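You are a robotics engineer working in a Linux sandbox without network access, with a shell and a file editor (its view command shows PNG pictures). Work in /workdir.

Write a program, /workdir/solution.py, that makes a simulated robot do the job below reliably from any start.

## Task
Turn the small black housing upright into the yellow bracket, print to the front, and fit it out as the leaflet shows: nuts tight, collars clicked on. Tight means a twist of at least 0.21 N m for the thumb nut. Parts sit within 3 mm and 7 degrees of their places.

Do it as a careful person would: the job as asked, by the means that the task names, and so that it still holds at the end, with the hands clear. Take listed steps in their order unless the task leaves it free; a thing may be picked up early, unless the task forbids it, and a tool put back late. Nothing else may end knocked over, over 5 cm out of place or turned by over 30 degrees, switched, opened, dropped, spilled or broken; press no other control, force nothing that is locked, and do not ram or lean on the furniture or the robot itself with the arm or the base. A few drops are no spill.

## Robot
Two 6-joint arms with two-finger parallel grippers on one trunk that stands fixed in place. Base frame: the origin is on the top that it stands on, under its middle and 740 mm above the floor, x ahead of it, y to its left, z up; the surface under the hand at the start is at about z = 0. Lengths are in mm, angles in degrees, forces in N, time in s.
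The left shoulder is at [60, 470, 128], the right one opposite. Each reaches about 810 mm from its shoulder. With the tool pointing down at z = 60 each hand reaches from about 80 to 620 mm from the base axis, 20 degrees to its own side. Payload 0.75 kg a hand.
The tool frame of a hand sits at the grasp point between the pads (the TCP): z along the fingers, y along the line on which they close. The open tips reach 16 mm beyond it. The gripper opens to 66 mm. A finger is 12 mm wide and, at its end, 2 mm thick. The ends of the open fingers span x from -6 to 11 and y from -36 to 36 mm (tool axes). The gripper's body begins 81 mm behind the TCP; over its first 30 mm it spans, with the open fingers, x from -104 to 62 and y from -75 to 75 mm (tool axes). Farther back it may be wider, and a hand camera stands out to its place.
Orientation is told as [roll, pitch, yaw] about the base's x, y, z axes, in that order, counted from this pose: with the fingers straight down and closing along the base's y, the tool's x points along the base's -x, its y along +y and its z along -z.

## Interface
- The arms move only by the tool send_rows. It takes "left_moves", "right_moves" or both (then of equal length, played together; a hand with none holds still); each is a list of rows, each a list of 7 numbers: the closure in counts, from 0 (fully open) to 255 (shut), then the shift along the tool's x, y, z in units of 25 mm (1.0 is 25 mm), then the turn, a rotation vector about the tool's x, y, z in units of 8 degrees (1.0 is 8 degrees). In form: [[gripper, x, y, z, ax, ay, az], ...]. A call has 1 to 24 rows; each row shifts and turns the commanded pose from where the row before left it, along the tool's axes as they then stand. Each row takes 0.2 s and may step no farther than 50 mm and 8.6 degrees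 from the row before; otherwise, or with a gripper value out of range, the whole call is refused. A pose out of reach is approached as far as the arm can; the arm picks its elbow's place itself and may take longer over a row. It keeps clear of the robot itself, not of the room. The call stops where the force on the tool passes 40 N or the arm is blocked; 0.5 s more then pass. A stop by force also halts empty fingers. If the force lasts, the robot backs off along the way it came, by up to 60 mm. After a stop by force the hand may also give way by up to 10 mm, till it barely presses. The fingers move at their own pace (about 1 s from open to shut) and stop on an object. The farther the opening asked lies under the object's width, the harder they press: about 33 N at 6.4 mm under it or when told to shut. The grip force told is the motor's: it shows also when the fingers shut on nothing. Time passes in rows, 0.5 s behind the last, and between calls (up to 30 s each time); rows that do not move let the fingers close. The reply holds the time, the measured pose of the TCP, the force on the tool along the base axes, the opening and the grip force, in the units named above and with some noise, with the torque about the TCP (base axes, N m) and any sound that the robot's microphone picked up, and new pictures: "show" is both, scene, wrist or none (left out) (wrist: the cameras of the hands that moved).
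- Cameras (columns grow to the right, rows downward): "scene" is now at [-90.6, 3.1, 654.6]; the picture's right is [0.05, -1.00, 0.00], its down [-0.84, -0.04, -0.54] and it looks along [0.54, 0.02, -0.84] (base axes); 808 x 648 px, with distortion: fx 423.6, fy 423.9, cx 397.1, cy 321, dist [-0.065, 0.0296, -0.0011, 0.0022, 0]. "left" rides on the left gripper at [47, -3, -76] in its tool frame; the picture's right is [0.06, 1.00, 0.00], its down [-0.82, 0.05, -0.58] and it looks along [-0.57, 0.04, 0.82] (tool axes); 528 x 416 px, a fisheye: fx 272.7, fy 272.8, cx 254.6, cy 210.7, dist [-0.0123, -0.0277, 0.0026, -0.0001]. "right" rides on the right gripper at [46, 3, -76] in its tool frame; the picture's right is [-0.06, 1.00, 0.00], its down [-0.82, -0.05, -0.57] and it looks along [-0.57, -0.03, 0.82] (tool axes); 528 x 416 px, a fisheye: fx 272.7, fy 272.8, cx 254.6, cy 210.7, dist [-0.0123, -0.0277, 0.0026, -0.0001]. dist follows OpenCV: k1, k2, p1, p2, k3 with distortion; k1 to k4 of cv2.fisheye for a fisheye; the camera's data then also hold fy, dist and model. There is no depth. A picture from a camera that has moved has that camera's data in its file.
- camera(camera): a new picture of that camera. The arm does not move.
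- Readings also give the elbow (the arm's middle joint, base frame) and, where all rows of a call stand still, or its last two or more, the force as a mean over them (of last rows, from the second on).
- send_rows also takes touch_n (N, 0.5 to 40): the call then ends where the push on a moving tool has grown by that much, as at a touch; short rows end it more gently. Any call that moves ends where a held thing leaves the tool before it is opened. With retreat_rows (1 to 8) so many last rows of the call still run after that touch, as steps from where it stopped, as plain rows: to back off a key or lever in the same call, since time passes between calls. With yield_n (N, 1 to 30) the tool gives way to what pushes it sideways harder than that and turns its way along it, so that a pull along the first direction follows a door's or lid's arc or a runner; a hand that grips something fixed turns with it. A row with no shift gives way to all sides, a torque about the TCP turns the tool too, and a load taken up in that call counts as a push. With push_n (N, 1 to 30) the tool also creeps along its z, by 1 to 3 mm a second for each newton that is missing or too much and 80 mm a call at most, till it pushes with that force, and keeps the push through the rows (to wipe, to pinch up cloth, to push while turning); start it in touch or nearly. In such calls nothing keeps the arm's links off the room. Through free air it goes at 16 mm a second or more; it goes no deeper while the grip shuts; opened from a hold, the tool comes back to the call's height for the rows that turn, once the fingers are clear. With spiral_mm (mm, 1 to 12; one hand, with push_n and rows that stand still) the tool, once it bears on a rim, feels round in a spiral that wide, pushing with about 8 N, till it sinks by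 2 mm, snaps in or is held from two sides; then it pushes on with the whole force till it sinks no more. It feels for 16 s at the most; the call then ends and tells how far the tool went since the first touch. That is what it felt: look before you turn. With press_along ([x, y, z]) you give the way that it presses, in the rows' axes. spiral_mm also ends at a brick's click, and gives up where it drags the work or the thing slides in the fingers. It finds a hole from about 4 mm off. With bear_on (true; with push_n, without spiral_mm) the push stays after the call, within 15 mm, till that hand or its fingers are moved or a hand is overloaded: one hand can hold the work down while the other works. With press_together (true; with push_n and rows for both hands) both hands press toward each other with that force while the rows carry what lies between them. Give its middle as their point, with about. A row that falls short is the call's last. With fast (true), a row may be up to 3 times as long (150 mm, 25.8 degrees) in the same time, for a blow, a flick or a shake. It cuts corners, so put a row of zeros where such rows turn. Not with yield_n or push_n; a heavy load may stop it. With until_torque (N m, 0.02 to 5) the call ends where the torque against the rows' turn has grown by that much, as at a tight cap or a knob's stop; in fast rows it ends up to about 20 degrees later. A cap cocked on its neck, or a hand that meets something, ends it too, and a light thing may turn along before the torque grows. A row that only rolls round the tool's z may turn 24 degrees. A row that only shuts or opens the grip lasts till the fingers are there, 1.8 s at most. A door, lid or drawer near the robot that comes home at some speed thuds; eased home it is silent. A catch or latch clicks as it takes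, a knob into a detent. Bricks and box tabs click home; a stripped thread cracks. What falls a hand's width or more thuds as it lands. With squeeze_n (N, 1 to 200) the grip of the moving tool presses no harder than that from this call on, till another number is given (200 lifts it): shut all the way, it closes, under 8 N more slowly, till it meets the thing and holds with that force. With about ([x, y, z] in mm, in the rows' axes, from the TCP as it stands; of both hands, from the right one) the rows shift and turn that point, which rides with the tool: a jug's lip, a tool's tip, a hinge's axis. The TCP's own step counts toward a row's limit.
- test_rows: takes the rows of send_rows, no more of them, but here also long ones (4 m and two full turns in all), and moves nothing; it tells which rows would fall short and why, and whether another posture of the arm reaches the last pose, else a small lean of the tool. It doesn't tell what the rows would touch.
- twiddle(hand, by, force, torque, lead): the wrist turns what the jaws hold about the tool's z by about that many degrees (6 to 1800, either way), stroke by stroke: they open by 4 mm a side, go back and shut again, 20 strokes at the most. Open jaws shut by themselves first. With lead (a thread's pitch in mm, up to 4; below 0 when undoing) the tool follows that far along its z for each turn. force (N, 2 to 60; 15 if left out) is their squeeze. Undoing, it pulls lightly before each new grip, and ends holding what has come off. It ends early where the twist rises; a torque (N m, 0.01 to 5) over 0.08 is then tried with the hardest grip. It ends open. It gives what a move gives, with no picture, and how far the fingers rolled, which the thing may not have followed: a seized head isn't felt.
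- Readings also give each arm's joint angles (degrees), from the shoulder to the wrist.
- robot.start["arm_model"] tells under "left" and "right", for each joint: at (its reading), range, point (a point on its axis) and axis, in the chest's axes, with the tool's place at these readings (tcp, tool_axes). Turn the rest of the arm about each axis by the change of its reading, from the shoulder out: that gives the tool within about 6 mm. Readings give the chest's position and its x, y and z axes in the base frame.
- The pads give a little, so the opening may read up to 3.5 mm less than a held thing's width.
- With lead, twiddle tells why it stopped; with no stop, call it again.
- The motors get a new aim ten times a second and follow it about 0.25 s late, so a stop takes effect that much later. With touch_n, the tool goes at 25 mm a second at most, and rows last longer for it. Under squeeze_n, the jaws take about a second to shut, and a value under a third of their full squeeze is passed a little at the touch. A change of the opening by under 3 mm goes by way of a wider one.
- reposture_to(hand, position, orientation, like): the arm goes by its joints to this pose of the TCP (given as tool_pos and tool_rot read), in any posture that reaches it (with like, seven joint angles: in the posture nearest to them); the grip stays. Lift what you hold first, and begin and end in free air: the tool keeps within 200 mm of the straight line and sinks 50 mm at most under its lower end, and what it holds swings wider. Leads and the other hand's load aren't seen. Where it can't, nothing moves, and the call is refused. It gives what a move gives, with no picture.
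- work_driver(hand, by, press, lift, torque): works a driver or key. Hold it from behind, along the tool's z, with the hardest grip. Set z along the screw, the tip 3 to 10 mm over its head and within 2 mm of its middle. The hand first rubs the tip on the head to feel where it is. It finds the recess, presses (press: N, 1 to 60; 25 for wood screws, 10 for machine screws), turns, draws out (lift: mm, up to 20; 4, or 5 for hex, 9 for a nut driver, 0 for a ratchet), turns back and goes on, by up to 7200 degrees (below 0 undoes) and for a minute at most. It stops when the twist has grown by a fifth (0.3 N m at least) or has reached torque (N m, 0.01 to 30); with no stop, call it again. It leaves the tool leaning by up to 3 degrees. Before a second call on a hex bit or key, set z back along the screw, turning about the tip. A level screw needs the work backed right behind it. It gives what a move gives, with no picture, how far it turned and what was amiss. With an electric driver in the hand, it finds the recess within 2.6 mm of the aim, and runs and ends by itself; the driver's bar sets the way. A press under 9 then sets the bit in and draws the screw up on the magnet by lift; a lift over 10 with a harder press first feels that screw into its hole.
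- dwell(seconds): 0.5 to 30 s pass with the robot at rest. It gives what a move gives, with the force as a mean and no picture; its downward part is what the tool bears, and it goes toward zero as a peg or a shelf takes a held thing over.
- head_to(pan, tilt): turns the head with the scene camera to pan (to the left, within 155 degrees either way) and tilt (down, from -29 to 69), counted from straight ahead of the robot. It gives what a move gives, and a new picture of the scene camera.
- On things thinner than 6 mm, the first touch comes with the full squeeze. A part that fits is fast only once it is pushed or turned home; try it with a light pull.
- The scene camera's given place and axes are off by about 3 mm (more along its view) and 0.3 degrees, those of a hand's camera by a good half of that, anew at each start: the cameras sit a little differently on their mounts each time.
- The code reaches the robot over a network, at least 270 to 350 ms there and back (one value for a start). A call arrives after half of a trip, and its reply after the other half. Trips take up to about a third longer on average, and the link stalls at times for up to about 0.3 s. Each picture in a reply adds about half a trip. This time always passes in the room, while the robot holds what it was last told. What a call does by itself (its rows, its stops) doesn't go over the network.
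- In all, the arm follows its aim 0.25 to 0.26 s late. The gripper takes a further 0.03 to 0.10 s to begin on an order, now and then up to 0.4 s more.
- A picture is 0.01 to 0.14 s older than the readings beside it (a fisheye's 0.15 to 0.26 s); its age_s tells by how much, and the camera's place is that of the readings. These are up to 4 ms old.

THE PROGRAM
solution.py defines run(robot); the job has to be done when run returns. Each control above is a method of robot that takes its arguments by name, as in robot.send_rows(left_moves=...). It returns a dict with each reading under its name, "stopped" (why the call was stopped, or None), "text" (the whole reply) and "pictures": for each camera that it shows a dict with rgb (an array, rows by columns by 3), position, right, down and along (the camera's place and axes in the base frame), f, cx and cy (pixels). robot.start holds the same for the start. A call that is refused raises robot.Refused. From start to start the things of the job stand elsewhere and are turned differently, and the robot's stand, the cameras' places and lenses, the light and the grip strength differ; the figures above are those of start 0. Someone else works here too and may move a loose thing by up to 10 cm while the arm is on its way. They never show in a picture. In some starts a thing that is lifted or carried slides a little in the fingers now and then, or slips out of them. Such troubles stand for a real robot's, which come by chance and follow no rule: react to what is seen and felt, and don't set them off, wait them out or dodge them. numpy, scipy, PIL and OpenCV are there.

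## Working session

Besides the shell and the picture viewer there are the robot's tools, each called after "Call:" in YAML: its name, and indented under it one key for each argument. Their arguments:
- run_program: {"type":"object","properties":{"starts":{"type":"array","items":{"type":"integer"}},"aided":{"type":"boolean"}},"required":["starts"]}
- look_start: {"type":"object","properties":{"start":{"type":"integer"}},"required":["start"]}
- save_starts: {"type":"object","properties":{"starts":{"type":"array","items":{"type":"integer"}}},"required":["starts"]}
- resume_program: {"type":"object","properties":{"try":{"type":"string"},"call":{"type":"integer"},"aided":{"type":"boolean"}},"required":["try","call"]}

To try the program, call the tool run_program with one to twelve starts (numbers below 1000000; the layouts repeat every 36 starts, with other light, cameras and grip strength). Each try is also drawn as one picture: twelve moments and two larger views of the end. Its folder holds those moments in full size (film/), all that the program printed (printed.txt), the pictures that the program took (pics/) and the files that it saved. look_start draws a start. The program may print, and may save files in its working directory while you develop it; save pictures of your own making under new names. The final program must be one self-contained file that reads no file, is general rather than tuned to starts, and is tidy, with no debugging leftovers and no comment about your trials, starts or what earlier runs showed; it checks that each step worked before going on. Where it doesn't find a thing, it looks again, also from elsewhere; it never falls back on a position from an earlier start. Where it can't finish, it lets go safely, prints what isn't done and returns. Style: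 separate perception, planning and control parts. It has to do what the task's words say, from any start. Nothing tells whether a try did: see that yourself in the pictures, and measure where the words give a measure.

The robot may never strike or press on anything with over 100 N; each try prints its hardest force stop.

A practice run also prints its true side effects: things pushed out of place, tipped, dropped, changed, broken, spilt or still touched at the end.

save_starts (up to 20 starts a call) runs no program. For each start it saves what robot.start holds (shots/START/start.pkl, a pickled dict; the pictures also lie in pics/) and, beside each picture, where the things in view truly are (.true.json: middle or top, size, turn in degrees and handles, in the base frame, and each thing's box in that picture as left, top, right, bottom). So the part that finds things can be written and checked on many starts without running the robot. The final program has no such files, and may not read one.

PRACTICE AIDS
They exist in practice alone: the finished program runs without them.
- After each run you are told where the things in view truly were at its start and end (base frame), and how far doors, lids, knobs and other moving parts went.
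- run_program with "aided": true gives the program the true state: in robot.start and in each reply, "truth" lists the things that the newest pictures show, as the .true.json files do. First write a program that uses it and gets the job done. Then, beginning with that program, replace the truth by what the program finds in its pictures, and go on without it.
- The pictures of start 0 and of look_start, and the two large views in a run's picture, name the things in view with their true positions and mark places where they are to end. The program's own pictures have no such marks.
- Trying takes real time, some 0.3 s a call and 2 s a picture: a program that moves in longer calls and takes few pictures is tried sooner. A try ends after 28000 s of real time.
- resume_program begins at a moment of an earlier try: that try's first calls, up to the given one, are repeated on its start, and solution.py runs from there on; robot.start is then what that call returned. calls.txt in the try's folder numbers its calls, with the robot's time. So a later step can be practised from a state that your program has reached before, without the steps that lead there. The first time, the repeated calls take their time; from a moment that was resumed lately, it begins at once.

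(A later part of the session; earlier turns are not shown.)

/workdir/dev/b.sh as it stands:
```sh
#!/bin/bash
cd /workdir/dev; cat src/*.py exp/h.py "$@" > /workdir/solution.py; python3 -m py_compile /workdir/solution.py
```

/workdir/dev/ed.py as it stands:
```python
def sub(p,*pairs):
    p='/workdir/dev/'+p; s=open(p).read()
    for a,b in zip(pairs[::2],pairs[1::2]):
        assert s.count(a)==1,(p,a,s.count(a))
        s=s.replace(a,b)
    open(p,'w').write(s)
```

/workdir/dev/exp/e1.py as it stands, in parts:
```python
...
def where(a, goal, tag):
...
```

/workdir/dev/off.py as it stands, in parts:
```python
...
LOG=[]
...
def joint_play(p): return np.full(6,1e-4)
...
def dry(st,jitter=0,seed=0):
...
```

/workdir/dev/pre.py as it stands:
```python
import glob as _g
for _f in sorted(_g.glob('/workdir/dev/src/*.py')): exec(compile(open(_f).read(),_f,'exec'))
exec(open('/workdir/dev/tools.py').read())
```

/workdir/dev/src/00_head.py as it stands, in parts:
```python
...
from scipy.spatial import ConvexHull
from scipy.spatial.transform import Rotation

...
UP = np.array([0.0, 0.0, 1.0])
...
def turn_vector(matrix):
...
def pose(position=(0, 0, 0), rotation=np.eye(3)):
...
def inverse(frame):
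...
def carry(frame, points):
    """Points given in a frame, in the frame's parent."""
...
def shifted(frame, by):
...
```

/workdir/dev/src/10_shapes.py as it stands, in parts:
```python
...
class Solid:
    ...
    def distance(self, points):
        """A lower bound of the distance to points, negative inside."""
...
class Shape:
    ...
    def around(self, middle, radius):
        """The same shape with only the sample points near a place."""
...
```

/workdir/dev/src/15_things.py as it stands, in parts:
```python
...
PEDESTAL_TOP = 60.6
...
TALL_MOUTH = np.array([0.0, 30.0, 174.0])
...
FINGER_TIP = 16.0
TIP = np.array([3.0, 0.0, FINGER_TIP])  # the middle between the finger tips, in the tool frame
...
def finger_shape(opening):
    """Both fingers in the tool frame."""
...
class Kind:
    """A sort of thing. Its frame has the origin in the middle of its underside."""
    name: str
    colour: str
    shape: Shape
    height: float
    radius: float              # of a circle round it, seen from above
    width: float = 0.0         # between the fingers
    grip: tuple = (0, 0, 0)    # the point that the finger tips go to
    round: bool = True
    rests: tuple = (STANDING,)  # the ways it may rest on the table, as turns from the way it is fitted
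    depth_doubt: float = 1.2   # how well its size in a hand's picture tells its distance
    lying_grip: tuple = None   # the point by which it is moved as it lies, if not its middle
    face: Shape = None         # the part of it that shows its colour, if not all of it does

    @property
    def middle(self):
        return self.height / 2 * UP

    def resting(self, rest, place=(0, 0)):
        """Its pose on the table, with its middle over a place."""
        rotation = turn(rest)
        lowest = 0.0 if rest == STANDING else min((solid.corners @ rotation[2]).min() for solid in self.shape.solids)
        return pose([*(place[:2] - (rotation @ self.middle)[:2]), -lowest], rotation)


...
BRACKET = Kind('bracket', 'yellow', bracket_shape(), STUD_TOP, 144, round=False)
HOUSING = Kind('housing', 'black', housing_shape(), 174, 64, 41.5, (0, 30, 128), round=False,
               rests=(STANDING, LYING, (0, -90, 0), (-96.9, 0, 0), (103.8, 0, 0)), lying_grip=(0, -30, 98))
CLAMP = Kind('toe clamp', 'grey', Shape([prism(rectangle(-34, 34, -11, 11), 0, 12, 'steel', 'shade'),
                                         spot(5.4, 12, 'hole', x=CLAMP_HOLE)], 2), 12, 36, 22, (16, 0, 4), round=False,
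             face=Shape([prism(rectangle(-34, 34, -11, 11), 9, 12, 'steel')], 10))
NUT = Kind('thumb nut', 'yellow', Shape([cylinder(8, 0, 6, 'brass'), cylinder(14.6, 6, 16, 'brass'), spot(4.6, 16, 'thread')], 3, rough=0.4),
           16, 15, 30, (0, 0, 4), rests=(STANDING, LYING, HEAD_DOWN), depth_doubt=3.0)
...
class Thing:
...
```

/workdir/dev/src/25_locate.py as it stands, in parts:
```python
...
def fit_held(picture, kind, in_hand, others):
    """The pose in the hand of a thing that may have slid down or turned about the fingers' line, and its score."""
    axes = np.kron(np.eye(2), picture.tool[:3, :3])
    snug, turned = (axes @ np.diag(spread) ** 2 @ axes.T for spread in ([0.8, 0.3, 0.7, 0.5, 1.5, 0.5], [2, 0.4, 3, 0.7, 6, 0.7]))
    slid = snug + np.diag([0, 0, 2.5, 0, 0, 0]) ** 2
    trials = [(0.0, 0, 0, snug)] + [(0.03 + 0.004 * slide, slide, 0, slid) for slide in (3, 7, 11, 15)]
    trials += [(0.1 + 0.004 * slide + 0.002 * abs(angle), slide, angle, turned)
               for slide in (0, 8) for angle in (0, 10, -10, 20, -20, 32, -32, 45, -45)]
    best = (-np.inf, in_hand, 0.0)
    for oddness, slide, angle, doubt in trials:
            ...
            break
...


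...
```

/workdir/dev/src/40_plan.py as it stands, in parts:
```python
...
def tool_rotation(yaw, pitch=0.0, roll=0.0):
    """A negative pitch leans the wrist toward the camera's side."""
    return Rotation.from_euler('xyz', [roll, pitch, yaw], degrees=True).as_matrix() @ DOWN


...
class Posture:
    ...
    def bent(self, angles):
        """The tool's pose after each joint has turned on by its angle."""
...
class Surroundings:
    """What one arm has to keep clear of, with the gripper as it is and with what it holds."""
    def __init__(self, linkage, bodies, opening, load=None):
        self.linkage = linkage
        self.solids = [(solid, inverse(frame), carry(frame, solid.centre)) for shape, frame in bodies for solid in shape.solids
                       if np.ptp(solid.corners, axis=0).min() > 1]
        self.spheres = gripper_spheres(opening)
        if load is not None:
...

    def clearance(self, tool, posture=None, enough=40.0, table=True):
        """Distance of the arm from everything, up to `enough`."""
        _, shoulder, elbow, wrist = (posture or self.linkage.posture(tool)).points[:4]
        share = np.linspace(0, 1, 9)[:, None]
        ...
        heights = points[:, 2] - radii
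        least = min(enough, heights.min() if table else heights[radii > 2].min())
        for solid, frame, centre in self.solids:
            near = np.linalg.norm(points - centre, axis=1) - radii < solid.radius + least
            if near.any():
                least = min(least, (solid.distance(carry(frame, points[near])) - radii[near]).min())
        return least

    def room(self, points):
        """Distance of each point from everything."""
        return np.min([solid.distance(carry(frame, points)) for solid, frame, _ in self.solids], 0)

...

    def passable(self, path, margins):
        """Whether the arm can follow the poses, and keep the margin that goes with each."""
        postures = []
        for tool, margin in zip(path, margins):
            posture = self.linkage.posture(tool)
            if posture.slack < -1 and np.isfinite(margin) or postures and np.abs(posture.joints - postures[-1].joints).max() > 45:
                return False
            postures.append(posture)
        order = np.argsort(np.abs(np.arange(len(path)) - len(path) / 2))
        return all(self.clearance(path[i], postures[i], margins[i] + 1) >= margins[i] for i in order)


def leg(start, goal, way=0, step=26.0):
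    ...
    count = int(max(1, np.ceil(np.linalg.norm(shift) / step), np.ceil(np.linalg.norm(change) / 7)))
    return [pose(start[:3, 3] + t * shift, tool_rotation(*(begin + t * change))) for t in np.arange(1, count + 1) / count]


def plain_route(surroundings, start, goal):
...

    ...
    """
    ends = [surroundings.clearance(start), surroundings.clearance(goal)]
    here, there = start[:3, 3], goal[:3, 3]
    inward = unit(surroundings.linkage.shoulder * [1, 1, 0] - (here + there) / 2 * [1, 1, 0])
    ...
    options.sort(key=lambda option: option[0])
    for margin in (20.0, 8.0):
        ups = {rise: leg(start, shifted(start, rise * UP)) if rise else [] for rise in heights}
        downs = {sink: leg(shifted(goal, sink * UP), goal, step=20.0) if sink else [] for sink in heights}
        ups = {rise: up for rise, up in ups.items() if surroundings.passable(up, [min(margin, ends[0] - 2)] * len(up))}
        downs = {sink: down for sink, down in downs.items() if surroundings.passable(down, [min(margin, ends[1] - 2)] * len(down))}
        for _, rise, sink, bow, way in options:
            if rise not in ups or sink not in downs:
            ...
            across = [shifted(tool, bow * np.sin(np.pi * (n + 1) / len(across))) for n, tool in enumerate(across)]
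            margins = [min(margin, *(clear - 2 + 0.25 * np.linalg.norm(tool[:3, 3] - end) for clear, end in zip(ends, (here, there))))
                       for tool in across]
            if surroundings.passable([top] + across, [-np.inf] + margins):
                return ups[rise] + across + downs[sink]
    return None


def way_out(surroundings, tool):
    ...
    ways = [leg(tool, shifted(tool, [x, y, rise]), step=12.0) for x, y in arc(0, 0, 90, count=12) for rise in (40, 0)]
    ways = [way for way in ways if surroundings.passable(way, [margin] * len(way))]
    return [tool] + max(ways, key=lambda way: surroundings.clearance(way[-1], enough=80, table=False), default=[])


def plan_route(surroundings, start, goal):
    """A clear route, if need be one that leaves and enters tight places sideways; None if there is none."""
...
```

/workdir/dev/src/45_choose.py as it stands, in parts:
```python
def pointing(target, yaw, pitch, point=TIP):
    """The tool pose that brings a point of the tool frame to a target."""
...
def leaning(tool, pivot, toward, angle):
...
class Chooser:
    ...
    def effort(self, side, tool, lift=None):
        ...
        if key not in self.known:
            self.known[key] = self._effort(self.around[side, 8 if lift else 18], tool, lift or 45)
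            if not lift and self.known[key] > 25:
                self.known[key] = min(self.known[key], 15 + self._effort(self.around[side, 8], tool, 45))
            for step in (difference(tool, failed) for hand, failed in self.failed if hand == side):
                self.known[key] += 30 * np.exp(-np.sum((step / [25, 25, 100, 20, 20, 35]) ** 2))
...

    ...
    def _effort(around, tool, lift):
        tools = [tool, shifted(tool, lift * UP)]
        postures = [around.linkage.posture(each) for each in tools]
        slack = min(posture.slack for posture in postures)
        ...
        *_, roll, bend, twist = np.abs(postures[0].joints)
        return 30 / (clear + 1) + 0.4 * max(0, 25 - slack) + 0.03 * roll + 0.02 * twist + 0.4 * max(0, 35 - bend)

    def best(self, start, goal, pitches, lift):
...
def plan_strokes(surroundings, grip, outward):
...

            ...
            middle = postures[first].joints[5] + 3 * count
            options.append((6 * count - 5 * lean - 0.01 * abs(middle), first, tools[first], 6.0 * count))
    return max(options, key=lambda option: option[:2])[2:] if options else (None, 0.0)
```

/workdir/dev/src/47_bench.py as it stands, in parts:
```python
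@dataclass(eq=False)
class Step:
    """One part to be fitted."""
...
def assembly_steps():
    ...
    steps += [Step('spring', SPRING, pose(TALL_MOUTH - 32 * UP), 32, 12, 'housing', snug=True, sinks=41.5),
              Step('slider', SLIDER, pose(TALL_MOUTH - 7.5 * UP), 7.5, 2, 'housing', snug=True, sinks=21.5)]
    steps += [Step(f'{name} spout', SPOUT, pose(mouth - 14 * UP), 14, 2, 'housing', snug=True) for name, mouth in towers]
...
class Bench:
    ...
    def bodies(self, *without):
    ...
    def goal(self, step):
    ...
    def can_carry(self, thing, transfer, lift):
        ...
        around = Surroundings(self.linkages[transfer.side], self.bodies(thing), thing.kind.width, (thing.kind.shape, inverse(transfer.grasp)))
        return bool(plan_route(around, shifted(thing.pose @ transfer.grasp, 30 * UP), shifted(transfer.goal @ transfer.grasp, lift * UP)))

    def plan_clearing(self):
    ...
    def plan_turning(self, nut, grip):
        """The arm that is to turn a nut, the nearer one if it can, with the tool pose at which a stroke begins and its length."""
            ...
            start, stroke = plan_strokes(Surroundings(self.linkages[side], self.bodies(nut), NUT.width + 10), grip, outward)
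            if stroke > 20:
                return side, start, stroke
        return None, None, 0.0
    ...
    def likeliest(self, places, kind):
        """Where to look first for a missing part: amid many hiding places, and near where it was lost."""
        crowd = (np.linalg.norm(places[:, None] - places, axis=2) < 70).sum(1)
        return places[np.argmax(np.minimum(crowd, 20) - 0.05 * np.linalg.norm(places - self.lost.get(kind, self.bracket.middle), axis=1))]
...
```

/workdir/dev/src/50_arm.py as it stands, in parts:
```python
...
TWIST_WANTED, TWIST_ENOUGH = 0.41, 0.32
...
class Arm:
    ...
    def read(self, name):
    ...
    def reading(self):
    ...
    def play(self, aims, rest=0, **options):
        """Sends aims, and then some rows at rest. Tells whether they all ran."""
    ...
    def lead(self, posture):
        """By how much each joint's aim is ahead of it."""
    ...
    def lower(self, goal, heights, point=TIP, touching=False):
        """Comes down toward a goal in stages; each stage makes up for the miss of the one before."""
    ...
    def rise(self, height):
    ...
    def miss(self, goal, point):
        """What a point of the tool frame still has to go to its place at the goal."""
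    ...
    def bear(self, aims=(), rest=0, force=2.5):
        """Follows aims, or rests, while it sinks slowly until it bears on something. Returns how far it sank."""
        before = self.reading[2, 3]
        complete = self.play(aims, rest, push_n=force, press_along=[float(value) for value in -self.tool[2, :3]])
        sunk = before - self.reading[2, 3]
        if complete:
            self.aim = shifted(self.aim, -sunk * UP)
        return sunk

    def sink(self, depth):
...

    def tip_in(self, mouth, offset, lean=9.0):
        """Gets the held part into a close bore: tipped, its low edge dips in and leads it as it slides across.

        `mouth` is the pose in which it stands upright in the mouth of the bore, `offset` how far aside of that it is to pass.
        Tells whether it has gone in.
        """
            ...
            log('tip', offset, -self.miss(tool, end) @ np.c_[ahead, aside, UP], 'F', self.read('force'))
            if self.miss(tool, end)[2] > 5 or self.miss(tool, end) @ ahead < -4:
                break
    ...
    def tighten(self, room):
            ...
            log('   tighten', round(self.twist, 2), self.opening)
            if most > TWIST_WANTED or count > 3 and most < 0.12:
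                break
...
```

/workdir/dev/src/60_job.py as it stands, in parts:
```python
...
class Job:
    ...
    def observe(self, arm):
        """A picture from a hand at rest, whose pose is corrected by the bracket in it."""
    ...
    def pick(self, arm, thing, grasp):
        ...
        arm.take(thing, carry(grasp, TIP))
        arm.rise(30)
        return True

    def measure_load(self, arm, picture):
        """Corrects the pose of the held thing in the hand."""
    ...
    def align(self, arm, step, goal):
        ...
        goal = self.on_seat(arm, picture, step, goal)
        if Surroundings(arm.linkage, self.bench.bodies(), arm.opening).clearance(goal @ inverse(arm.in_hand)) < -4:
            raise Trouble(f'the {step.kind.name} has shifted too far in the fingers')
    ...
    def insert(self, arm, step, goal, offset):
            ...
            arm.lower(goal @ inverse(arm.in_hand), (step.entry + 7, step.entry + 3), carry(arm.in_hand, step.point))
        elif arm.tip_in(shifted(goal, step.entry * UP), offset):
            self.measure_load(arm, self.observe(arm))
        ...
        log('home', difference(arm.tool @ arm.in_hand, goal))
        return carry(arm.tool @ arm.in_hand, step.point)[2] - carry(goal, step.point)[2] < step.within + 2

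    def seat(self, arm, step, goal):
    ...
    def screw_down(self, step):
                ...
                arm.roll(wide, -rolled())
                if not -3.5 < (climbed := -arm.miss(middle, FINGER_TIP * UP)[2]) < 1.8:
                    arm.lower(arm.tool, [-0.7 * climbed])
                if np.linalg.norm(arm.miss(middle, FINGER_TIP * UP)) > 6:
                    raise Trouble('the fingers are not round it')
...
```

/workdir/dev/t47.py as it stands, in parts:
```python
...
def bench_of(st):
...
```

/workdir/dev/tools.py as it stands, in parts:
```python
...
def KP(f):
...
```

```bash
cd /workdir/dev; cat > /tmp/e.py <<'E'
from ed import sub
sub('src/40_plan.py', '''        self.solids = [(solid, inverse(frame), carry(frame, solid.centre)) for shape, frame in bodies for solid in shape.solids
                       if np.ptp(solid.corners, axis=0).min() > 1]
''', '''        placed = [(solid, frame) for shape, frame in bodies for solid in shape.solids if np.ptp(solid.corners, axis=0).min() > 1]
        self.solids = [(solid, inverse(frame)) for solid, frame in placed]
        self.bounds = np.array([(*carry(frame, solid.centre), solid.radius) for solid, frame in placed])
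''',
'''    def clearance(self, tool, posture=None, enough=40.0, table=True):
        """Distance of the arm from everything, up to `enough`."""
''', '''    def gaps(self, tool, posture=None, enough=40.0, table=True):
        """Distances of the arm from each solid and from the table, up to `enough`."""
''',
'''        least = min(enough, heights.min() if table else heights[radii > 2].min())
        for solid, frame, centre in self.solids:
            near = np.linalg.norm(points - centre, axis=1) - radii < solid.radius + least
            if near.any():
                least = min(least, (solid.distance(carry(frame, points[near])) - radii[near]).min())
        return least
''', '''        gaps = np.r_[np.full(len(self.solids), np.inf), heights.min() if table else heights[radii > 2].min()]
        near = cdist(self.bounds[:, :3], points) - radii < self.bounds[:, 3:] + enough
        for n in np.flatnonzero(near.any(1)):
            solid, frame = self.solids[n]
            gaps[n] = (solid.distance(carry(frame, points[near[n]])) - radii[near[n]]).min()
        return np.minimum(gaps, enough)

    def clearance(self, tool, posture=None, enough=40.0, table=True):
        return self.gaps(tool, posture, enough, table).min()
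''',
"for solid, frame, _ in self.solids], 0)", "for solid, frame in self.solids], 0)",
'''        """Whether the arm can follow the poses, and keep the margin that goes with each."""
        postures = []
        for tool, margin in zip(path, margins):
            posture = self.linkage.posture(tool)
            if posture.slack < -1 and np.isfinite(margin) or postures and np.abs(posture.joints - postures[-1].joints).max() > 45:
                return False
            postures.append(posture)
        order = np.argsort(np.abs(np.arange(len(path)) - len(path) / 2))
        return all(self.clearance(path[i], postures[i], margins[i] + 1) >= margins[i] for i in order)
''', '''        """Whether the arm can go on from the first pose through the others, and keep the margins that go with each of those."""
        postures = [self.linkage.posture(path[0])]
        for tool in path[1:]:
            postures.append(self.linkage.posture(tool))
            if postures[-1].slack < -1 or np.abs(postures[-1].joints - postures[-2].joints).max() > 45:
                return False
        order = np.argsort(np.abs(np.arange(len(margins)) - len(margins) / 2))
        return all(np.all(self.gaps(path[i + 1], postures[i + 1], np.max(margins[i]) + 1) >= margins[i]) for i in order)
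''',
"    ends = [surroundings.clearance(start), surroundings.clearance(goal)]\n", "    ends = np.array([surroundings.gaps(start), surroundings.gaps(goal)]) - 2\n",
"    for margin in (20.0, 8.0):", "    for margin in (20.0, 12.0, 6.0):",
'''        ups = {rise: up for rise, up in ups.items() if surroundings.passable(up, [min(margin, ends[0] - 2)] * len(up))}
        downs = {sink: down for sink, down in downs.items() if surroundings.passable(down, [min(margin, ends[1] - 2)] * len(down))}
''', '''        ups = {rise: up for rise, up in ups.items() if surroundings.passable([start] + up, [min(margin, *ends[0])] * len(up))}
        downs = {sink: down for sink, down in downs.items()
                 if surroundings.passable([shifted(goal, sink * UP)] + down, [min(margin, *ends[1])] * len(down))}
''',
'''            margins = [min(margin, *(clear - 2 + 0.25 * np.linalg.norm(tool[:3, 3] - end) for clear, end in zip(ends, (here, there))))
                       for tool in across]
            if surroundings.passable([top] + across, [-np.inf] + margins):
''', '''            margins = [(ends + 0.25 * cdist([here, there], [tool[:3, 3]])).min(0).clip(max=margin) for tool in across]
            if surroundings.passable([top] + across, margins):
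''',
"if surroundings.passable(way, [margin] * len(way))]", "if surroundings.passable([tool] + way, [margin] * len(way))]")
sub('src/00_head.py', "from scipy.spatial.transform", "from scipy.spatial.distance import cdist\nfrom scipy.spatial.transform")
sub('src/47_bench.py', "(np.linalg.norm(places[:, None] - places, axis=2) < 70)", "(cdist(places, places) < 70)",
 "pose(TALL_MOUTH - 7.5 * UP), 7.5, 2,", "pose(TALL_MOUTH - 7.5 * UP), 7.5, 3.5,",
 '''        return bool(plan_route(around, shifted(thing.pose @ transfer.grasp, 30 * UP), shifted(transfer.goal @ transfer.grasp, lift * UP)))
''','''        start, end = thing.pose @ transfer.grasp, transfer.goal @ transfer.grasp
        return bool(plan_route(around, shifted(start, pick_up_lift(thing.kind, start) * UP), shifted(end, lift * UP)))
''')
sub('src/15_things.py', "    face: Shape = None ", "    swing: float = 0.0         # how far down it may swing from the fingers by its own weight\n    face: Shape = None ",
 "lying_grip=(0, -30, 98))", "lying_grip=(0, -30, 98), swing=130)")
sub('src/45_choose.py', '''@dataclass
class Transfer:''', '''def pick_up_lift(kind, tool):
    """How far a hand has to rise for what it has gripped to hang free."""
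    return max(30.0, kind.swing + 10 - carry(tool, TIP)[2])


@dataclass
class Transfer:''',
'''            self.known[key] = self._effort(self.around[side, 8 if lift else 18], tool, lift or 45)
            if not lift and self.known[key] > 25:
                self.known[key] = min(self.known[key], 15 + self._effort(self.around[side, 8], tool, 45))
''', '''            rise = lift or max(45, pick_up_lift(self.kind, tool))
            self.known[key] = self._effort(self.around[side, 8 if lift else 18], tool, rise)
            if not lift and self.known[key] > 25:
                self.known[key] = min(self.known[key], 15 + self._effort(self.around[side, 8], tool, rise))
''',
"        tools = [tool, shifted(tool, lift * UP)]\n", "        tools = [shifted(tool, height * UP) for height in np.linspace(0, lift, 2 + int(lift / 80))]\n",
'''        return 30 / (clear + 1) + 0.4 * max(0, 25 - slack) + 0.03 * roll + 0.02 * twist + 0.4 * max(0, 35 - bend)
''', '''        reach = np.hypot(*(tool[:3, 3] - around.linkage.shoulder)[:2])
        return (30 / (clear + 1) + 0.4 * max(0, 25 - slack) + 0.12 * max(0, reach - 610)
                + 0.03 * roll + 0.02 * twist + 0.4 * max(0, 35 - bend))
''')
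sub('src/25_locate.py', '''               for slide in (0, 8) for angle in (0, 10, -10, 20, -20, 32, -32, 45, -45)]
''', '''               for slide in (0, 8) for angle in sorted(np.linspace(-88, 88, 17), key=abs) if kind.swing or abs(angle) < 50]
''')
sub('src/50_arm.py', '''        before = self.reading[2, 3]
        complete = self.play(aims, rest, push_n=force, press_along=[float(value) for value in -self.tool[2, :3]])
        sunk = before - self.reading[2, 3]
        if complete:
            self.aim = shifted(self.aim, -sunk * UP)
        return sunk
''', '''        before = self.linkage.posture(self.reading)
        complete = self.play(aims, rest, push_n=force, press_along=[float(value) for value in -self.tool[2, :3]])
        after = self.linkage.posture(self.reading)
        sunk, turned = (before.tool - after.tool)[2, 3], after.joints - before.joints
        if complete:
            # The aim has crept down by an amount that is not told, but a joint that has turned trails it by its play.
            self.aim = shifted(self.aim, -sunk * UP)
            self.aim[2, 3] = after.bent(np.where(np.abs(turned) > 0.3, np.sign(turned) * joint_play(after), self.lead(after)))[2, 3]
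        return sunk
''',
"    def tip_in(self, mouth, offset, lean=9.0):", "    def tip_in(self, mouth, offset, depth, lean=9.0):",
'''`offset` how far aside of that it is to pass.
        Tells whether it has gone in.''', '''`offset` how far aside of that it is to pass,
        and `depth` how far it can be sure to sink while tipped. Tells whether it has gone in.''',
"if self.miss(tool, end)[2] > 5 or", "if self.miss(tool, end)[2] > depth or",
"if most > TWIST_WANTED or count > 3 and most < 0.12:", "if most > TWIST_WANTED or count > 3 and most < 0.12 or self.opening < NUT.width / 2:")
sub('src/60_job.py', '''        arm.rise(30)
        return True
''', '''        arm.rise(pick_up_lift(kind, goal))
        if kind.swing:
            self.measure_load(arm, self.observe(arm))
            arm.as_gripped = arm.in_hand
        return True
''',
"clearance(goal @ inverse(arm.in_hand)) < -4:", "clearance(shifted(goal, step.within * UP) @ inverse(arm.in_hand)) < -2:",
"step.entry * UP), offset):", "step.entry * UP), offset, min(5, step.entry / 2)):",
"< step.within + 2\n", "< step.within + 1.5\n",
'''                if not -3.5 < (climbed := -arm.miss(middle, FINGER_TIP * UP)[2]) < 1.8:
                    arm.lower(arm.tool, [-0.7 * climbed])
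''', '''                miss = arm.miss(middle, FINGER_TIP * UP)
                if not -1.8 < miss[2] < 3.5 or np.hypot(*miss[:2]) > 3:
                    arm.lower(shifted(arm.tool, 0.7 * miss), [0])
''')
E
PYTHONPATH=. python3 /tmp/e.py; ./b.sh /dev/null; cat > t58.py <<'E'
exec(open('pre.py').read())
def log(*a): pass
for run,n in (('029_start84',44),('029_start84',74),('029_start82',44),('027_start76',65),('029_start85',44)):
    p=KP(glob.glob(f'/workdir/runs/{run}/k{n:04d}*')[0]); t0=time.time()
    h,s=fit_held(p,HOUSING,p.gripped,[(finger_shape(p.w),p.tool),(BRACKET.shape,p.B)])
    print(run,n,round(s,2),turn_vector(h[:3,:3]@p.gripped[:3,:3].T),carry(h,HOUSING.grip)-carry(p.gripped,HOUSING.grip),round(time.time()-t0,1))
E
python3 t58.py; cat off.py | head -60; nproc
```

```text
029_start84 44 0.59 [ -0.25 -56.38   0.03] [-9.06 -0.65 -2.85] 7.1
029_start84 74 0.45 [-0.87 30.13 -0.41] [ 4.92  0.06 -1.75] 7.5
029_start82 44 0.66 [  0.29 -31.64  -0.1 ] [-3.79 -0.45  0.2 ] 6.9
027_start76 65 0.68 [  0.52 -39.72   0.07] [-4.26 -0.51 -0.17] 6.9
029_start85 44 0.65 [0.13 0.36 0.24] [ 0.41 -0.54  0.08] 0.8
# offline: the whole job with a kinematic fake robot and perception stubs
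import os,sys,json; os.makedirs(f'/tmp/off{os.getpid()}',exist_ok=True); os.chdir(f'/tmp/off{os.getpid()}')
exec(compile(open('/workdir/solution.py').read(),'/workdir/solution.py','exec'))
exec(open('/workdir/dev/tools.py').read())
LOG=[]
def log(*a): LOG.append(a)
def keep(*a,**k): pass
def checkpoint(*a): pass
class Fake:
    Refused=KeyError
    def __init__(s,start):
        s.start=start; s.r={k:v for k,v in start.items() if k!='pictures'}; s.w=dict(left=0,right=0); s.rows=0; s.calls=0
        s.P={h:toolpose(s.r,h) for h in('left','right')}
    def send_rows(s,**k):
        s.calls+=1
        for h in s.P:
            for r in k.get(h+'_moves',[]):
                assert 0<=r[0]<=255 and np.linalg.norm(r[1:4])<=2 and (np.linalg.norm(r[4:])<=8.6/8 or not any(r[1:6]) and abs(r[6])<=3),r
                s.P[h]=s.P[h]@pose(np.array(r[1:4])*25,turn(np.array(r[4:])*8)); s.r[h+'_width']=max(s.w[h],66*(1-r[0]/255)); s.rows+=1
            s.r[h+'_tool_pos']=list(s.P[h][:3,3]); s.r[h+'_tool_rot']=list(tool_angles(s.P[h])[::-1])
        return dict(s.r,text='',stopped='torque' if 'until_torque' in k else None,pictures={})
    def camera(s,camera): return dict(text='',stopped=None,pictures=s.start['pictures'])
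def joint_play(p): return np.full(6,1e-4)
class Pic: tool=pose()
Job.observe=lambda s,arm:Pic; Job.measure_load=lambda *a:None; Job.on_seat=lambda s,a,p,st,g:g; Job.survey=lambda s:s.park()
Arm.tighten=lambda s,r:0.4; Arm.look=lambda s:Pic; Arm.calibrate_mount=lambda s,p:None
Arm.localise=lambda *a:Fit(pose(),1.,100,0,0,0)
def locate(p,thing,*a):
    for h in F.w: F.w[h]=thing.kind.width
    return thing
def find_in_place(p,thing,*a):
    for h in F.w: F.w[h]=NUT.width if thing.kind is NUT else 0
    return thing
def shows_in_bore(*a): return True
Arm.sink=lambda s,d:s.rise(-6)
def insert(s,arm,step,goal,offset): arm.follow(leg(arm.tool,goal@inverse(arm.in_hand))); return True
Job.insert=insert
def dry(st,jitter=0,seed=0):
    global F; LOG.clear(); rng=np.random.default_rng(seed)
    F=Fake(pickle.load(open(f'/workdir/shots/{st}/start.pkl','rb'))); job=Job(F); b=job.bench; t0=time.time()
    p=SP(st); correct_scene_camera(p,[l.shoulder for l in b.linkages.values()]); b.take_in(p)
    first=sorted(t.kind.name for t in b.loose)
    b.loose=[t for t in map(truth_thing,p.truth) if t]
    if st%36==26 and sum(t.kind is CLAMP for t in b.loose)<2: b.loose.append(Thing(CLAMP,pose([-91,-22,0],turn([0,0,40]))))
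    tasks=list(job.tasks())[1:]; job.park()
    while tasks and job.insist(*tasks[0],tries=3): tasks.pop(0)
    job.withdraw()
    pl=[a for a in LOG if a[0]=='PLAN']
    print(st,'OK' if not tasks else 'FAILED '+tasks[0][0],len(b.loose),'rows',F.rows,'cpu',round(time.time()-t0),'relays',[a[1][-6:] for a in pl if len(a[3])>1][1:],'hard',[(a[1][-10:],t[3]) for a in pl for t in a[3][:1] if t[3]>27],
          'clear',[a[1] for a in LOG if a[0]=='CLEAR'],'strokes',[(a[1][0],a[2]) for a in LOG if a[0]=='strokes'],flush=True)
if __name__=='__main__':
    for st in sys.argv[1:]: dry(int(st))
2
```

```bash
cd /workdir/dev; (OMP_NUM_THREADS=1 python3 off.py $(seq 0 2 35) > /tmp/o1.txt 2>&1 &) ; OMP_NUM_THREADS=1 timeout 570 python3 off.py $(seq 1 2 35) > /tmp/o2.txt 2>&1; cat /tmp/o1.txt /tmp/o2.txt | cut -c1-220
```

```text
Could not tighten the left thumb nut: there is no room to turn it.
Could not tighten the left thumb nut: there is no room to turn it.
Could not tighten the left thumb nut: there is no room to turn it.
Traceback (most recent call last):
  File "/workdir/dev/off.py", line 52, in <module>
    for st in sys.argv[1:]: dry(int(st))
                            ~~~^^^^^^^^^
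  File "/workdir/dev/off.py", line 50, in dry
    'clear',[a[1] for a in LOG if a[0]=='CLEAR'],'strokes',[(a[1][0],a[2]) for a in LOG if a[0]=='strokes'],flush=True)
                                                             ~~~~^^^
TypeError: 'NoneType' object is not subscriptable
```

```bash
cd /workdir/dev; sleep 20; cat /tmp/o1.txt | tail -12; pkill -f off.py; cat > /tmp/t.py <<'E'
exec(open('/workdir/dev/off.py').read().split("if __name__")[0])
try: dry(1)
except TypeError: pass
for a in LOG:
    if a[0] in('PLAN','strokes','TROUBLE'): print(*a)
E
python3 /tmp/t.py | cut -c1-200
```

```text
Could not tighten the left thumb nut: there is no room to turn it.
Could not tighten the left thumb nut: there is no room to turn it.
Could not tighten the left thumb nut: there is no room to turn it.
Traceback (most recent call last):
  File "/workdir/dev/off.py", line 52, in <module>
    for st in sys.argv[1:]: dry(int(st))
                            ~~~^^^^^^^^^
  File "/workdir/dev/off.py", line 50, in dry
    'clear',[a[1] for a in LOG if a[0]=='CLEAR'],'strokes',[(a[1][0],a[2]) for a in LOG if a[0]=='strokes'],flush=True)
                                                             ~~~~^^^
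TypeError: 'NoneType' object is not subscriptable
Could not tighten the left thumb nut: there is no room to turn it.
Could not tighten the left thumb nut: there is no room to turn it.
Could not tighten the left thumb nut: there is no room to turn it.
PLAN housing [ 80.8  298.44  19.  ] [('left', array([  0., -48.,   0.]), array([230., 260.,   0.]), 10), ('left', array([  0., -10.,   0.]), array([204.9 ,   0.55,  12.  ]), 7)]
PLAN housing [230. 260.   0.] [('left', array([  0., -10.,   0.]), array([204.9 ,   0.55,  12.  ]), 7)]
PLAN right toe clamp [ 167. -192.    0.] [('right', array([180.,   0.,   0.]), array([204.88, -87.05,  60.6 ]), 12)]
PLAN left toe clamp [ 200. -433.    0.] [('right', array([ 0., 22.,  0.]), array([  70., -140.,    0.]), 8), ('left', array([ 0., 12.,  0.]), array([204.91,  88.15,  60.6 ]), 23)]
PLAN left toe clamp [  70. -140.    0.] [('left', array([ 0., 12.,  0.]), array([204.91,  88.15,  60.6 ]), 23)]
PLAN right thumb nut [  99. -251.    0.] [('right', array([180.,   0.,   0.]), array([ 204.87, -104.55,   80.1 ]), 4)]
strokes right 168.0 [150.   0.   0.]
PLAN left thumb nut [  54. -326.    0.] [('right', array([135.,  32.,  -0.]), array([ 90., -80.,   0.]), 14), ('left', array([-75., -12.,   0.]), array([204.92, 105.65,  80.1 ]), 9)]
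PLAN left thumb nut [ 90. -80.   0.] [('left', array([-165.,  -12.,    0.]), array([204.92, 105.65,  80.1 ]), 9)]
strokes None 0.0 False
TROUBLE tighten the left thumb nut there is no room to turn it
strokes None 0.0 False
TROUBLE tighten the left thumb nut there is no room to turn it
strokes None 0.0 False
TROUBLE tighten the left thumb nut there is no room to turn it
```

```bash
cd /workdir/dev; cat > /tmp/t.py <<'E'
exec(open('/workdir/dev/t47.py').read().split("if __name__")[0])
b=bench_of(1); b.loose=[]
for s in b.steps[:5]: b.fitted[s.name]=Thing(s.kind,b.goal(s))
s=b.steps[4]; nut=b.fitted[s.name]
grip = b.goal(s)[:3, 3] * [1, 1, 0] + (PEDESTAL_TOP + CLAMP.height + 8) * UP
print(b.plan_turning(nut,grip))
S=Surroundings(b.linkages['left'], b.bodies(nut), NUT.width + 10)
for lean in (0,3,5,7):
  print([ (round((g:=S.gaps(leaning(pointing(grip, yaw, 0, FINGER_TIP * UP), grip, np.array([0,1.,0]), lean),None,5)).min()),int(g.argmin())) for yaw in range(0,360,24)])
print([(n,s.centre) for n,(s,f) in enumerate(S.solids)][20:40])
E
python3 /tmp/t.py; grep -h strokes ../runs/029*/log.txt
```

```text
(None, None, 0.0)
[(-12, 28), (-12, 28), (3, 27), (-7, 27), (-9, 27), (-1, 27), (-8, 27), (-12, 28), (-12, 28), (-8, 27), (-5, 28), (-12, 28), (-12, 28), (2, 27), (-12, 28)]
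[(-9, 28), (-8, 28), (5, 0), (-3, 33), (-4, 27), (3, 27), (-4, 27), (-9, 28), (-9, 28), (-4, 27), (-1, 28), (-9, 28), (-9, 28), (5, 0), (-8, 28)]
[(-6, 28), (-5, 28), (5, 0), (1, 27), (-1, 33), (5, 0), (-1, 27), (-7, 28), (-7, 28), (-1, 27), (1, 28), (-7, 28), (-7, 28), (5, 0), (-5, 28)]
[(-2, 28), (-2, 28), (5, 0), (5, 27), (1, 33), (5, 0), (2, 27), (-5, 28), (-5, 28), (2, 27), (5, 0), (-5, 28), (-5, 28), (5, 0), (-2, 28)]
[(20, array([22.4 ,  0.  , 32.05])), (21, array([  0. , 105.1,  75.1])), (22, array([-13.85,  72.8 ,  62.8 ])), (23, array([13.85, 72.8 , 62.8 ])), (24, array([ 96.5,   0. , 132.5])), (25, array([ 0.  ,  0.  , 42.15])), (26, array([ 0.  ,  0.  , 43.55])), (27, array([  0. ,  30. , 121.8])), (28, array([  0.  ,  30.  , 166.65])), (29, array([  0. , -30. ,  94.2])), (30, array([  0.  , -30.  , 111.45])), (31, array([ 0. , 49.9, 63. ])), (32, array([ 0. , 49.9, 91. ])), (33, array([  0. ,  49.9, 142. ])), (34, array([  0. , -49.9,  63. ])), (35, array([  0. , -49.9,  91. ])), (36, array([0., 0., 6.])), (37, array([0., 0., 6.])), (38, array([0., 0., 3.])), (39, array([ 0.,  0., 11.]))]
[204] strokes right 168.0 [144.   0.   0.]
[294] strokes left 84.0 [120.2   6.1   3.5]
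[216] strokes right 168.0 [138.   0.   0.]
[310] strokes left 78.0 [114.2   6.4   2.9]
[238] strokes right 168.0 [162.   0.   0.]
[352] strokes left 72.0 [96.   7.   0.7]
[212] strokes right 168.0 [144.   0.   0.]
[275] strokes right 168.0 [144.   0.   0.]
[340] strokes left 90.0 [120.2   6.1   3.5]
[200] strokes right 168.0 [162.   0.   0.]
[362] strokes left 60.0 [96.   7.   0.7]
```

```bash
cd /workdir/dev; ls ../runs/029_start82 | grep -v pkl; ls *.py | wc -l; ls -d */; git log --oneline 2>/dev/null | head -3; cat >> /tmp/t.py <<'E'
def old(self, tool, enough=5):
        _, shoulder, elbow, wrist = (self.linkage.posture(tool)).points[:4]
        share = np.linspace(0, 1, 9)[:, None]
        points = np.vstack([carry(tool, self.spheres[:, :3]), wrist + share * (elbow - wrist), elbow + share[:6] * (shoulder - elbow)])
        radii = np.r_[self.spheres[:, 3], np.full(15, 36.0)]
        least = enough
        for (solid, frame), centre in zip(self.solids,self.bounds[:,:3]):
            near = np.linalg.norm(points - centre, axis=1) - radii < solid.radius + least
            if near.any():
                least = min(least, (solid.distance(carry(frame, points[near])) - radii[near]).min())
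        return least
print([ round(old(S,leaning(pointing(grip, yaw, 0, FINGER_TIP * UP), grip, np.array([0,1.,0]), 7)),1) for yaw in range(0,180,6)])
print([ round(S.clearance(leaning(pointing(grip, yaw, 0, FINGER_TIP * UP), grip, np.array([0,1.,0]), 7),None,5),1) for yaw in range(0,180,6)])
E
python3 /tmp/t.py | tail -2
```

```text
calls.txt
film
film.png
log.txt
pics
printed.txt
solution.py
74
exp/
src/
src_v1/
[np.float64(-2.4), np.float64(-5.4), np.float64(-5.4), np.float64(-5.1), np.float64(1.2), np.float64(1.5), np.float64(2.5), np.float64(4.7), 5, 5, 5, 5, np.float64(4.6), np.float64(3.3), np.float64(2.5), np.float64(2.3), np.float64(2.5), np.float64(3.3), np.float64(4.6), 5, 5, 5, 5, np.float64(4.7), np.float64(2.5), np.float64(1.5), np.float64(1.2), np.float64(-5.1), np.float64(-5.4), np.float64(-5.4)]
[np.float64(-2.4), np.float64(-5.4), np.float64(-5.4), np.float64(-5.1), np.float64(-1.6), np.float64(1.5), np.float64(2.5), np.float64(4.7), np.float64(5.0), np.float64(5.0), np.float64(5.0), np.float64(5.0), np.float64(4.6), np.float64(3.3), np.float64(0.9), np.float64(0.7), np.float64(0.9), np.float64(3.3), np.float64(4.6), np.float64(5.0), np.float64(5.0), np.float64(5.0), np.float64(5.0), np.float64(4.7), np.float64(2.5), np.float64(1.5), np.float64(-1.6), np.float64(-5.1), np.float64(-5.4), np.float64(-5.4)]
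```

```bash
cd /workdir/dev; cat > /tmp/e.py <<'E'
from ed import sub
sub('src/40_plan.py', '''        near = cdist(self.bounds[:, :3], points) - radii < self.bounds[:, 3:] + enough
        for n in np.flatnonzero(near.any(1)):
            solid, frame = self.solids[n]
            gaps[n] = (solid.distance(carry(frame, points[near[n]])) - radii[near[n]]).min()
''', '''        rough = cdist(self.bounds[:, :3], points) - radii - self.bounds[:, 3:]
        for n in np.flatnonzero(rough.min(1) < enough):
            (solid, frame), near = self.solids[n], rough[n] < enough
            gaps[n] = np.maximum(solid.distance(carry(frame, points[near])) - radii[near], rough[n, near]).min()
''')
sub('src/45_choose.py', "            options.append((6 * count - 5 * lean - 0.01 * abs(middle), first, tools[first], 6.0 * count))\n",
"            if count > 3:\n                options.append((6 * count - 5 * lean - 0.01 * abs(middle), first, tools[first], 6.0 * count))\n")
sub('src/47_bench.py', "            if stroke > 20:\n", "            if stroke:\n")
E
PYTHONPATH=. python3 /tmp/e.py; ./b.sh /dev/null; (OMP_NUM_THREADS=1 python3 off.py $(seq 0 2 35) > /tmp/o1.txt 2>&1 &) ; OMP_NUM_THREADS=1 timeout 570 python3 off.py $(seq 1 2 35) > /tmp/o2.txt 2>&1; cat /tmp/o1.txt /tmp/o2.txt | cut -c1-220
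```

```text
0 OK 0 rows 1368 cpu 102 relays [' clamp', 'mb nut'] hard [(' toe clamp', 28)] clear [] strokes [('r', 168.0), ('l', 84.0)]
/workdir/solution.py:2181: UserWarning: Gimbal lock detected. Setting third angle to zero since it is not possible to uniquely determine all angles.
  arm, goal = self.bring(step)
2 OK 0 rows 1431 cpu 119 relays ['ousing', ' clamp'] hard [] clear [] strokes [('r', 168.0), ('l', 78.0)]
4 OK 0 rows 1470 cpu 128 relays [' clamp', 'mb nut'] hard [] clear ['toe clamp'] strokes [('r', 168.0), ('l', 60.0)]
6 OK 0 rows 1395 cpu 89 relays [' clamp', 'mb nut'] hard [] clear [] strokes [('r', 168.0), ('l', 60.0)]
8 OK 0 rows 1365 cpu 81 relays [' clamp', 'mb nut'] hard [] clear [] strokes [('r', 168.0), ('l', 84.0)]
1 OK 0 rows 1414 cpu 87 relays [' clamp', 'mb nut'] hard [] clear [] strokes [('r', 168.0), ('l', 66.0)]
3 OK 0 rows 1413 cpu 93 relays [' clamp', 'mb nut'] hard [] clear [] strokes [('r', 168.0), ('l', 72.0)]
5 OK 0 rows 1279 cpu 102 relays ['mb nut'] hard [] clear [] strokes [('r', 168.0), ('l', 84.0)]
7 OK 0 rows 1408 cpu 84 relays [' clamp', 'mb nut'] hard [] clear [] strokes [('r', 168.0), ('l', 72.0)]
9 OK 0 rows 1448 cpu 96 relays [' clamp', 'mb nut'] hard [] clear [] strokes [('r', 168.0), ('l', 72.0)]
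11 OK 0 rows 1455 cpu 91 relays [' clamp'] hard [] clear [] strokes [('r', 168.0), ('l', 78.0)]
```

```bash
cd /workdir/dev; pkill -f off.py; cat > /tmp/t.py <<'E'
exec(open('/workdir/dev/off.py').read().split("if __name__")[0])
import cProfile,pstats
cProfile.run('dry(2)','/tmp/prof')
for a in LOG:
    if a[0] in('PLAN','strokes','TROUBLE'): print(*a)
pstats.Stats('/tmp/prof').sort_stats('cumtime').print_stats(28)
E
OMP_NUM_THREADS=1 python3 /tmp/t.py | cut -c1-250; grep -h "PLAN housing" ../runs/02*_start{2,74}/log.txt
```

```text
2 OK 0 rows 1431 cpu 150 relays ['ousing', ' clamp'] hard [] clear [] strokes [('r', 168.0), ('l', 78.0)]
PLAN housing [281.58 218.05  19.  ] [('left', array([  0., -90.,   0.]), array([205.58, 241.05,  19.  ]), 5), ('left', array([  0., -48.,   0.]), array([150., -40.,   0.]), 15), ('right', array([  0., -10.,   0.]), array([304.51, -50.42,  12.  ]), 8)
PLAN housing [205.58 241.05  19.  ] [('left', array([  0., -48.,   0.]), array([150., -40.,   0.]), 15), ('right', array([  0., -10.,   0.]), array([304.51, -50.42,  12.  ]), 8)]
PLAN housing [150. -40.   0.] [('right', array([  0., -10.,   0.]), array([304.51, -50.42,  12.  ]), 8)]
PLAN right toe clamp [436. -18.   0.] [('right', array([180., -12.,   0.]), array([ 304.52, -138.02,   60.6 ]), 11)]
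PLAN left toe clamp [ 465. -112.    0.] [('right', array([180.,   0.,   0.]), array([170.,  20.,   0.]), 7), ('left', array([ 0., 12.,  0.]), array([304.5 ,  37.18,  60.6 ]), 12)]
PLAN left toe clamp [170.  20.   0.] [('left', array([ 0., 12.,  0.]), array([304.5 ,  37.18,  60.6 ]), 12)]
PLAN right thumb nut [ 243. -347.    0.] [('right', array([-105.,    0.,    0.]), array([ 304.53, -155.52,   80.1 ]), 5)]
strokes right 168.0 [138.   0.   0.]
PLAN left thumb nut [ 147. -377.    0.] [('right', array([-135.,   32.,    0.]), array([304.5 ,  54.68,  80.1 ]), 23)]
strokes left 78.0 [114.16   6.39   2.86]
PLAN spring [367. 346.   0.] [('left', array([120.,  22.,   0.]), array([304.51, -20.42, 154.  ]), 25)]
PLAN slider [414. 321.   0.] [('left', array([135.,  22.,   0.]), array([304.51, -20.42, 178.5 ]), 23)]
PLAN short spout [ 377. -326.    0.] [('right', array([-105.,    0.,    0.]), array([304.52, -80.42, 116.8 ]), 4)]
PLAN tall spout [  60. -116.    0.] [('right', array([135., -12.,   0.]), array([304.51, -20.42, 172.  ]), 6)]
PLAN short collar [ 464. -354.    0.] [('right', array([105., -12.,   0.]), array([304.52, -80.42, 118.8 ]), 6)]
PLAN tall collar [ 351. -403.    0.] [('right', array([120., -12.,   0.]), array([304.51, -20.42, 174.  ]), 8)]
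Tue Dec 22 02:14:44 2026    /tmp/prof

         28781447 function calls (28755676 primitive calls) in 150.300 seconds

   Ordered by: cumulative time
   List reduced from 571 to 28 due to restriction <28>

   ncalls  tottime  percall  cumtime  percall filename:lineno(function)
        1    0.000    0.000  150.393  150.393 {built-in method builtins.exec}
        1    0.001    0.001  150.393  150.393 <string>:1(<module>)
        1    0.003    0.003  150.392  150.392 <string>:38(dry)
       16    0.000    0.000  142.512    8.907 /workdir/solution.py:2293(insist)
       16    0.000    0.000  142.511    8.907 /workdir/solution.py:1860(insist)
       11    0.001    0.000  131.439   11.949 /workdir/solution.py:2169(fit)
       70    0.015    0.000  101.324    1.447 /workdir/solution.py:1112(plan_route)
       70    3.383    0.048  101.309    1.447 /workdir/solution.py:1068(plain_route)
       11    0.001    0.000   88.191    8.017 /workdir/solution.py:2088(bring)
       56    0.005    0.000   78.122    1.395 /workdir/solution.py:1877(go)
     5987    1.301    0.000   72.860    0.012 /workdir/solution.py:1048(passable)
   138147   23.063    0.000   70.908    0.001 /workdir/solution.py:974(posture)
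       14    0.006    0.000   47.278    3.377 /workdir/solution.py:1425(plan)
       14    0.001    0.000   34.981    2.499 /workdir/solution.py:2045(hold_at)
       14    0.001    0.000   31.513    2.251 /workdir/solution.py:1435(can_carry)
       14    0.003    0.000   31.056    2.218 /workdir/solution.py:2005(pick)
       11    0.000    0.000   27.293    2.481 /workdir/solution.py:2145(seat)
       11    0.002    0.000   26.990    2.454 /workdir/solution.py:2115(align)
    26919    0.646    0.000   24.716    0.001 /workdir/solution.py:1177(effort)
    14315    0.688    0.000   23.414    0.002 /workdir/solution.py:1189(_effort)
    34456    7.013    0.000   22.920    0.001 /workdir/solution.py:1024(gaps)
     5614    0.038    0.000   18.008    0.003 {built-in method builtins.all}
    27446    0.502    0.000   17.977    0.001 /workdir/solution.py:1056(<genexpr>)
     5987    2.599    0.000   17.657    0.003 /workdir/solution.py:1059(leg)
   866139    3.315    0.000   17.643    0.000 /workdir/solution.py:30(turn)
163321/138843    0.324    0.000   15.796    0.000 {built-in method builtins.min}
       18    0.000    0.000   15.758    0.875 /workdir/solution.py:1421(transfers)
       19    0.001    0.000   15.385    0.810 /workdir/solution.py:1242(plan)


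[28] PLAN housing [281.6 218.   19. ] [('left', array([  0., -55.,   0.]), array([150., -40.,   0.]), 23), ('right', array([  0., -10.,   0.]), array([305.7, -52.7,  12. ]), 8)]
[49] PLAN housing [152.2 -42.    0. ] [('right', array([  0., -10.,   0.]), array([305.7, -52.7,  12. ]), 8)]
[31] PLAN housing [280.3 220.2  18.7] [('left', array([180.,  48.,   0.]), array([150., -40.,   0.]), 23), ('right', array([  0., -10.,   0.]), array([303.6, -48.4,  12. ]), 8)]
[50] PLAN housing [151.1 -41.9   0. ] [('right', array([  0., -10.,   0.]), array([303.6, -48.4,  12. ]), 8)]/workdir/solution.py:2181: UserWarning: Gimbal lock detected. Setting third angle to zero since it is not possible to uniquely determine all angles.
  arm, goal = self.bring(step)
```

```bash
cd /workdir/dev; cat > /tmp/e.py <<'E'
from ed import sub
sub('src/40_plan.py', '''        """Whether the arm can go on from the first pose through the others, and keep the margins that go with each of those."""
        postures = [self.linkage.posture(path[0])]
        for tool in path[1:]:
            postures.append(self.linkage.posture(tool))
            if postures[-1].slack < -1 or np.abs(postures[-1].joints - postures[-2].joints).max() > 45:
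                return False
        order = np.argsort(np.abs(np.arange(len(margins)) - len(margins) / 2))
        return all(np.all(self.gaps(path[i + 1], postures[i + 1], np.max(margins[i]) + 1) >= margins[i]) for i in order)
''', '''        """Whether the arm can go from a pose along a path, and keep the margins that go with each pose of that."""
        joints = np.tile(self.linkage.posture(start).joints, (len(path) + 1, 1))
        for n in sorted(range(len(path)), key=lambda n: (n + 1) * 0.618 % 1):  # spread out, to meet a hindrance soon
            posture = self.linkage.posture(path[n])
            if posture.slack < -1 or np.any(self.gaps(path[n], posture, np.max(margins[n]) + 1) < margins[n]):
                return False
            joints[n + 1] = posture.joints
        return np.all(np.abs(np.diff(joints, axis=0)) < 45)
''', "def passable(self, path, margins)", "def passable(self, start, path, margins)",
"passable([start] + up,", "passable(start, up,", "passable([shifted(goal, sink * UP)] + down,", "passable(shifted(goal, sink * UP), down,",
"passable([top] + across,", "passable(top, across,", "passable([tool] + way,", "passable(tool, way,",
'''    return [pose(start[:3, 3] + t * shift, tool_rotation(*(begin + t * change))) for t in np.arange(1, count + 1) / count]
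''', '''    shares = np.arange(1, count + 1)[:, None] / count
    return list(map(pose, start[:3, 3] + shares * shift, tool_rotation(*(begin + shares * change).T)))
''',
"Rotation.from_euler('xyz', [roll, pitch, yaw], degrees=True)", "Rotation.from_euler('xyz', np.transpose([roll, pitch, yaw]), degrees=True)")
E
PYTHONPATH=. python3 /tmp/e.py; ./b.sh /dev/null; (OMP_NUM_THREADS=1 python3 off.py 26 12 14 16 18 20 22 24 28 > /tmp/o1.txt 2>&1 &) ; OMP_NUM_THREADS=1 timeout 570 python3 off.py 1 13 15 17 19 21 23 25 27 > /tmp/o2.txt 2>&1; cat /tmp/o1.txt /tmp/o2.txt | cut -c1-220
```

```text
26 OK 0 rows 1424 cpu 94 relays [' clamp', 'mb nut'] hard [] clear [] strokes [('r', 168.0), ('l', 60.0)]
12 OK 0 rows 1405 cpu 87 relays [' clamp', 'mb nut'] hard [] clear [] strokes [('r', 168.0), ('l', 60.0)]
14 OK 0 rows 1371 cpu 82 relays [' clamp'] hard [] clear [] strokes [('r', 168.0), ('l', 60.0)]
16 OK 0 rows 1435 cpu 73 relays [' clamp', 'mb nut'] hard [(' toe clamp', 33)] clear [] strokes [('r', 168.0), ('l', 72.0)]
18 OK 0 rows 1321 cpu 58 relays ['mb nut'] hard [] clear [] strokes [('r', 168.0), ('l', 78.0)]
20 OK 0 rows 1386 cpu 70 relays [' clamp', 'mb nut'] hard [] clear [] strokes [('r', 168.0), ('l', 72.0)]
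22 OK 0 rows 1306 cpu 59 relays ['mb nut'] hard [] clear [] strokes [('r', 168.0), ('l', 84.0)]
1 OK 0 rows 1414 cpu 69 relays [' clamp', 'mb nut'] hard [] clear [] strokes [('r', 168.0), ('l', 66.0)]
13 OK 0 rows 1350 cpu 69 relays ['mb nut'] hard [] clear [] strokes [('r', 168.0), ('l', 84.0)]
15 OK 0 rows 1428 cpu 77 relays [' clamp', 'mb nut'] hard [] clear [] strokes [('r', 168.0), ('l', 78.0)]
17 OK 0 rows 1425 cpu 57 relays ['mb nut', 'collar'] hard [] clear [] strokes [('r', 168.0), ('l', 84.0)]
19 OK 0 rows 1440 cpu 80 relays [' clamp', 'mb nut'] hard [] clear [] strokes [('r', 168.0), ('l', 60.0)]
21 OK 0 rows 1397 cpu 66 relays [' clamp'] hard [] clear [] strokes [('r', 168.0), ('l', 72.0)]
23 OK 0 rows 1393 cpu 65 relays [' clamp', 'mb nut'] hard [] clear [] strokes [('r', 168.0), ('l', 84.0)]
25 OK 0 rows 1450 cpu 58 relays [' clamp', 'mb nut'] hard [('slider', 31)] clear [] strokes [('r', 168.0), ('l', 84.0)]
```

```bash
pkill -f off.py
```

```text
(no output)
```

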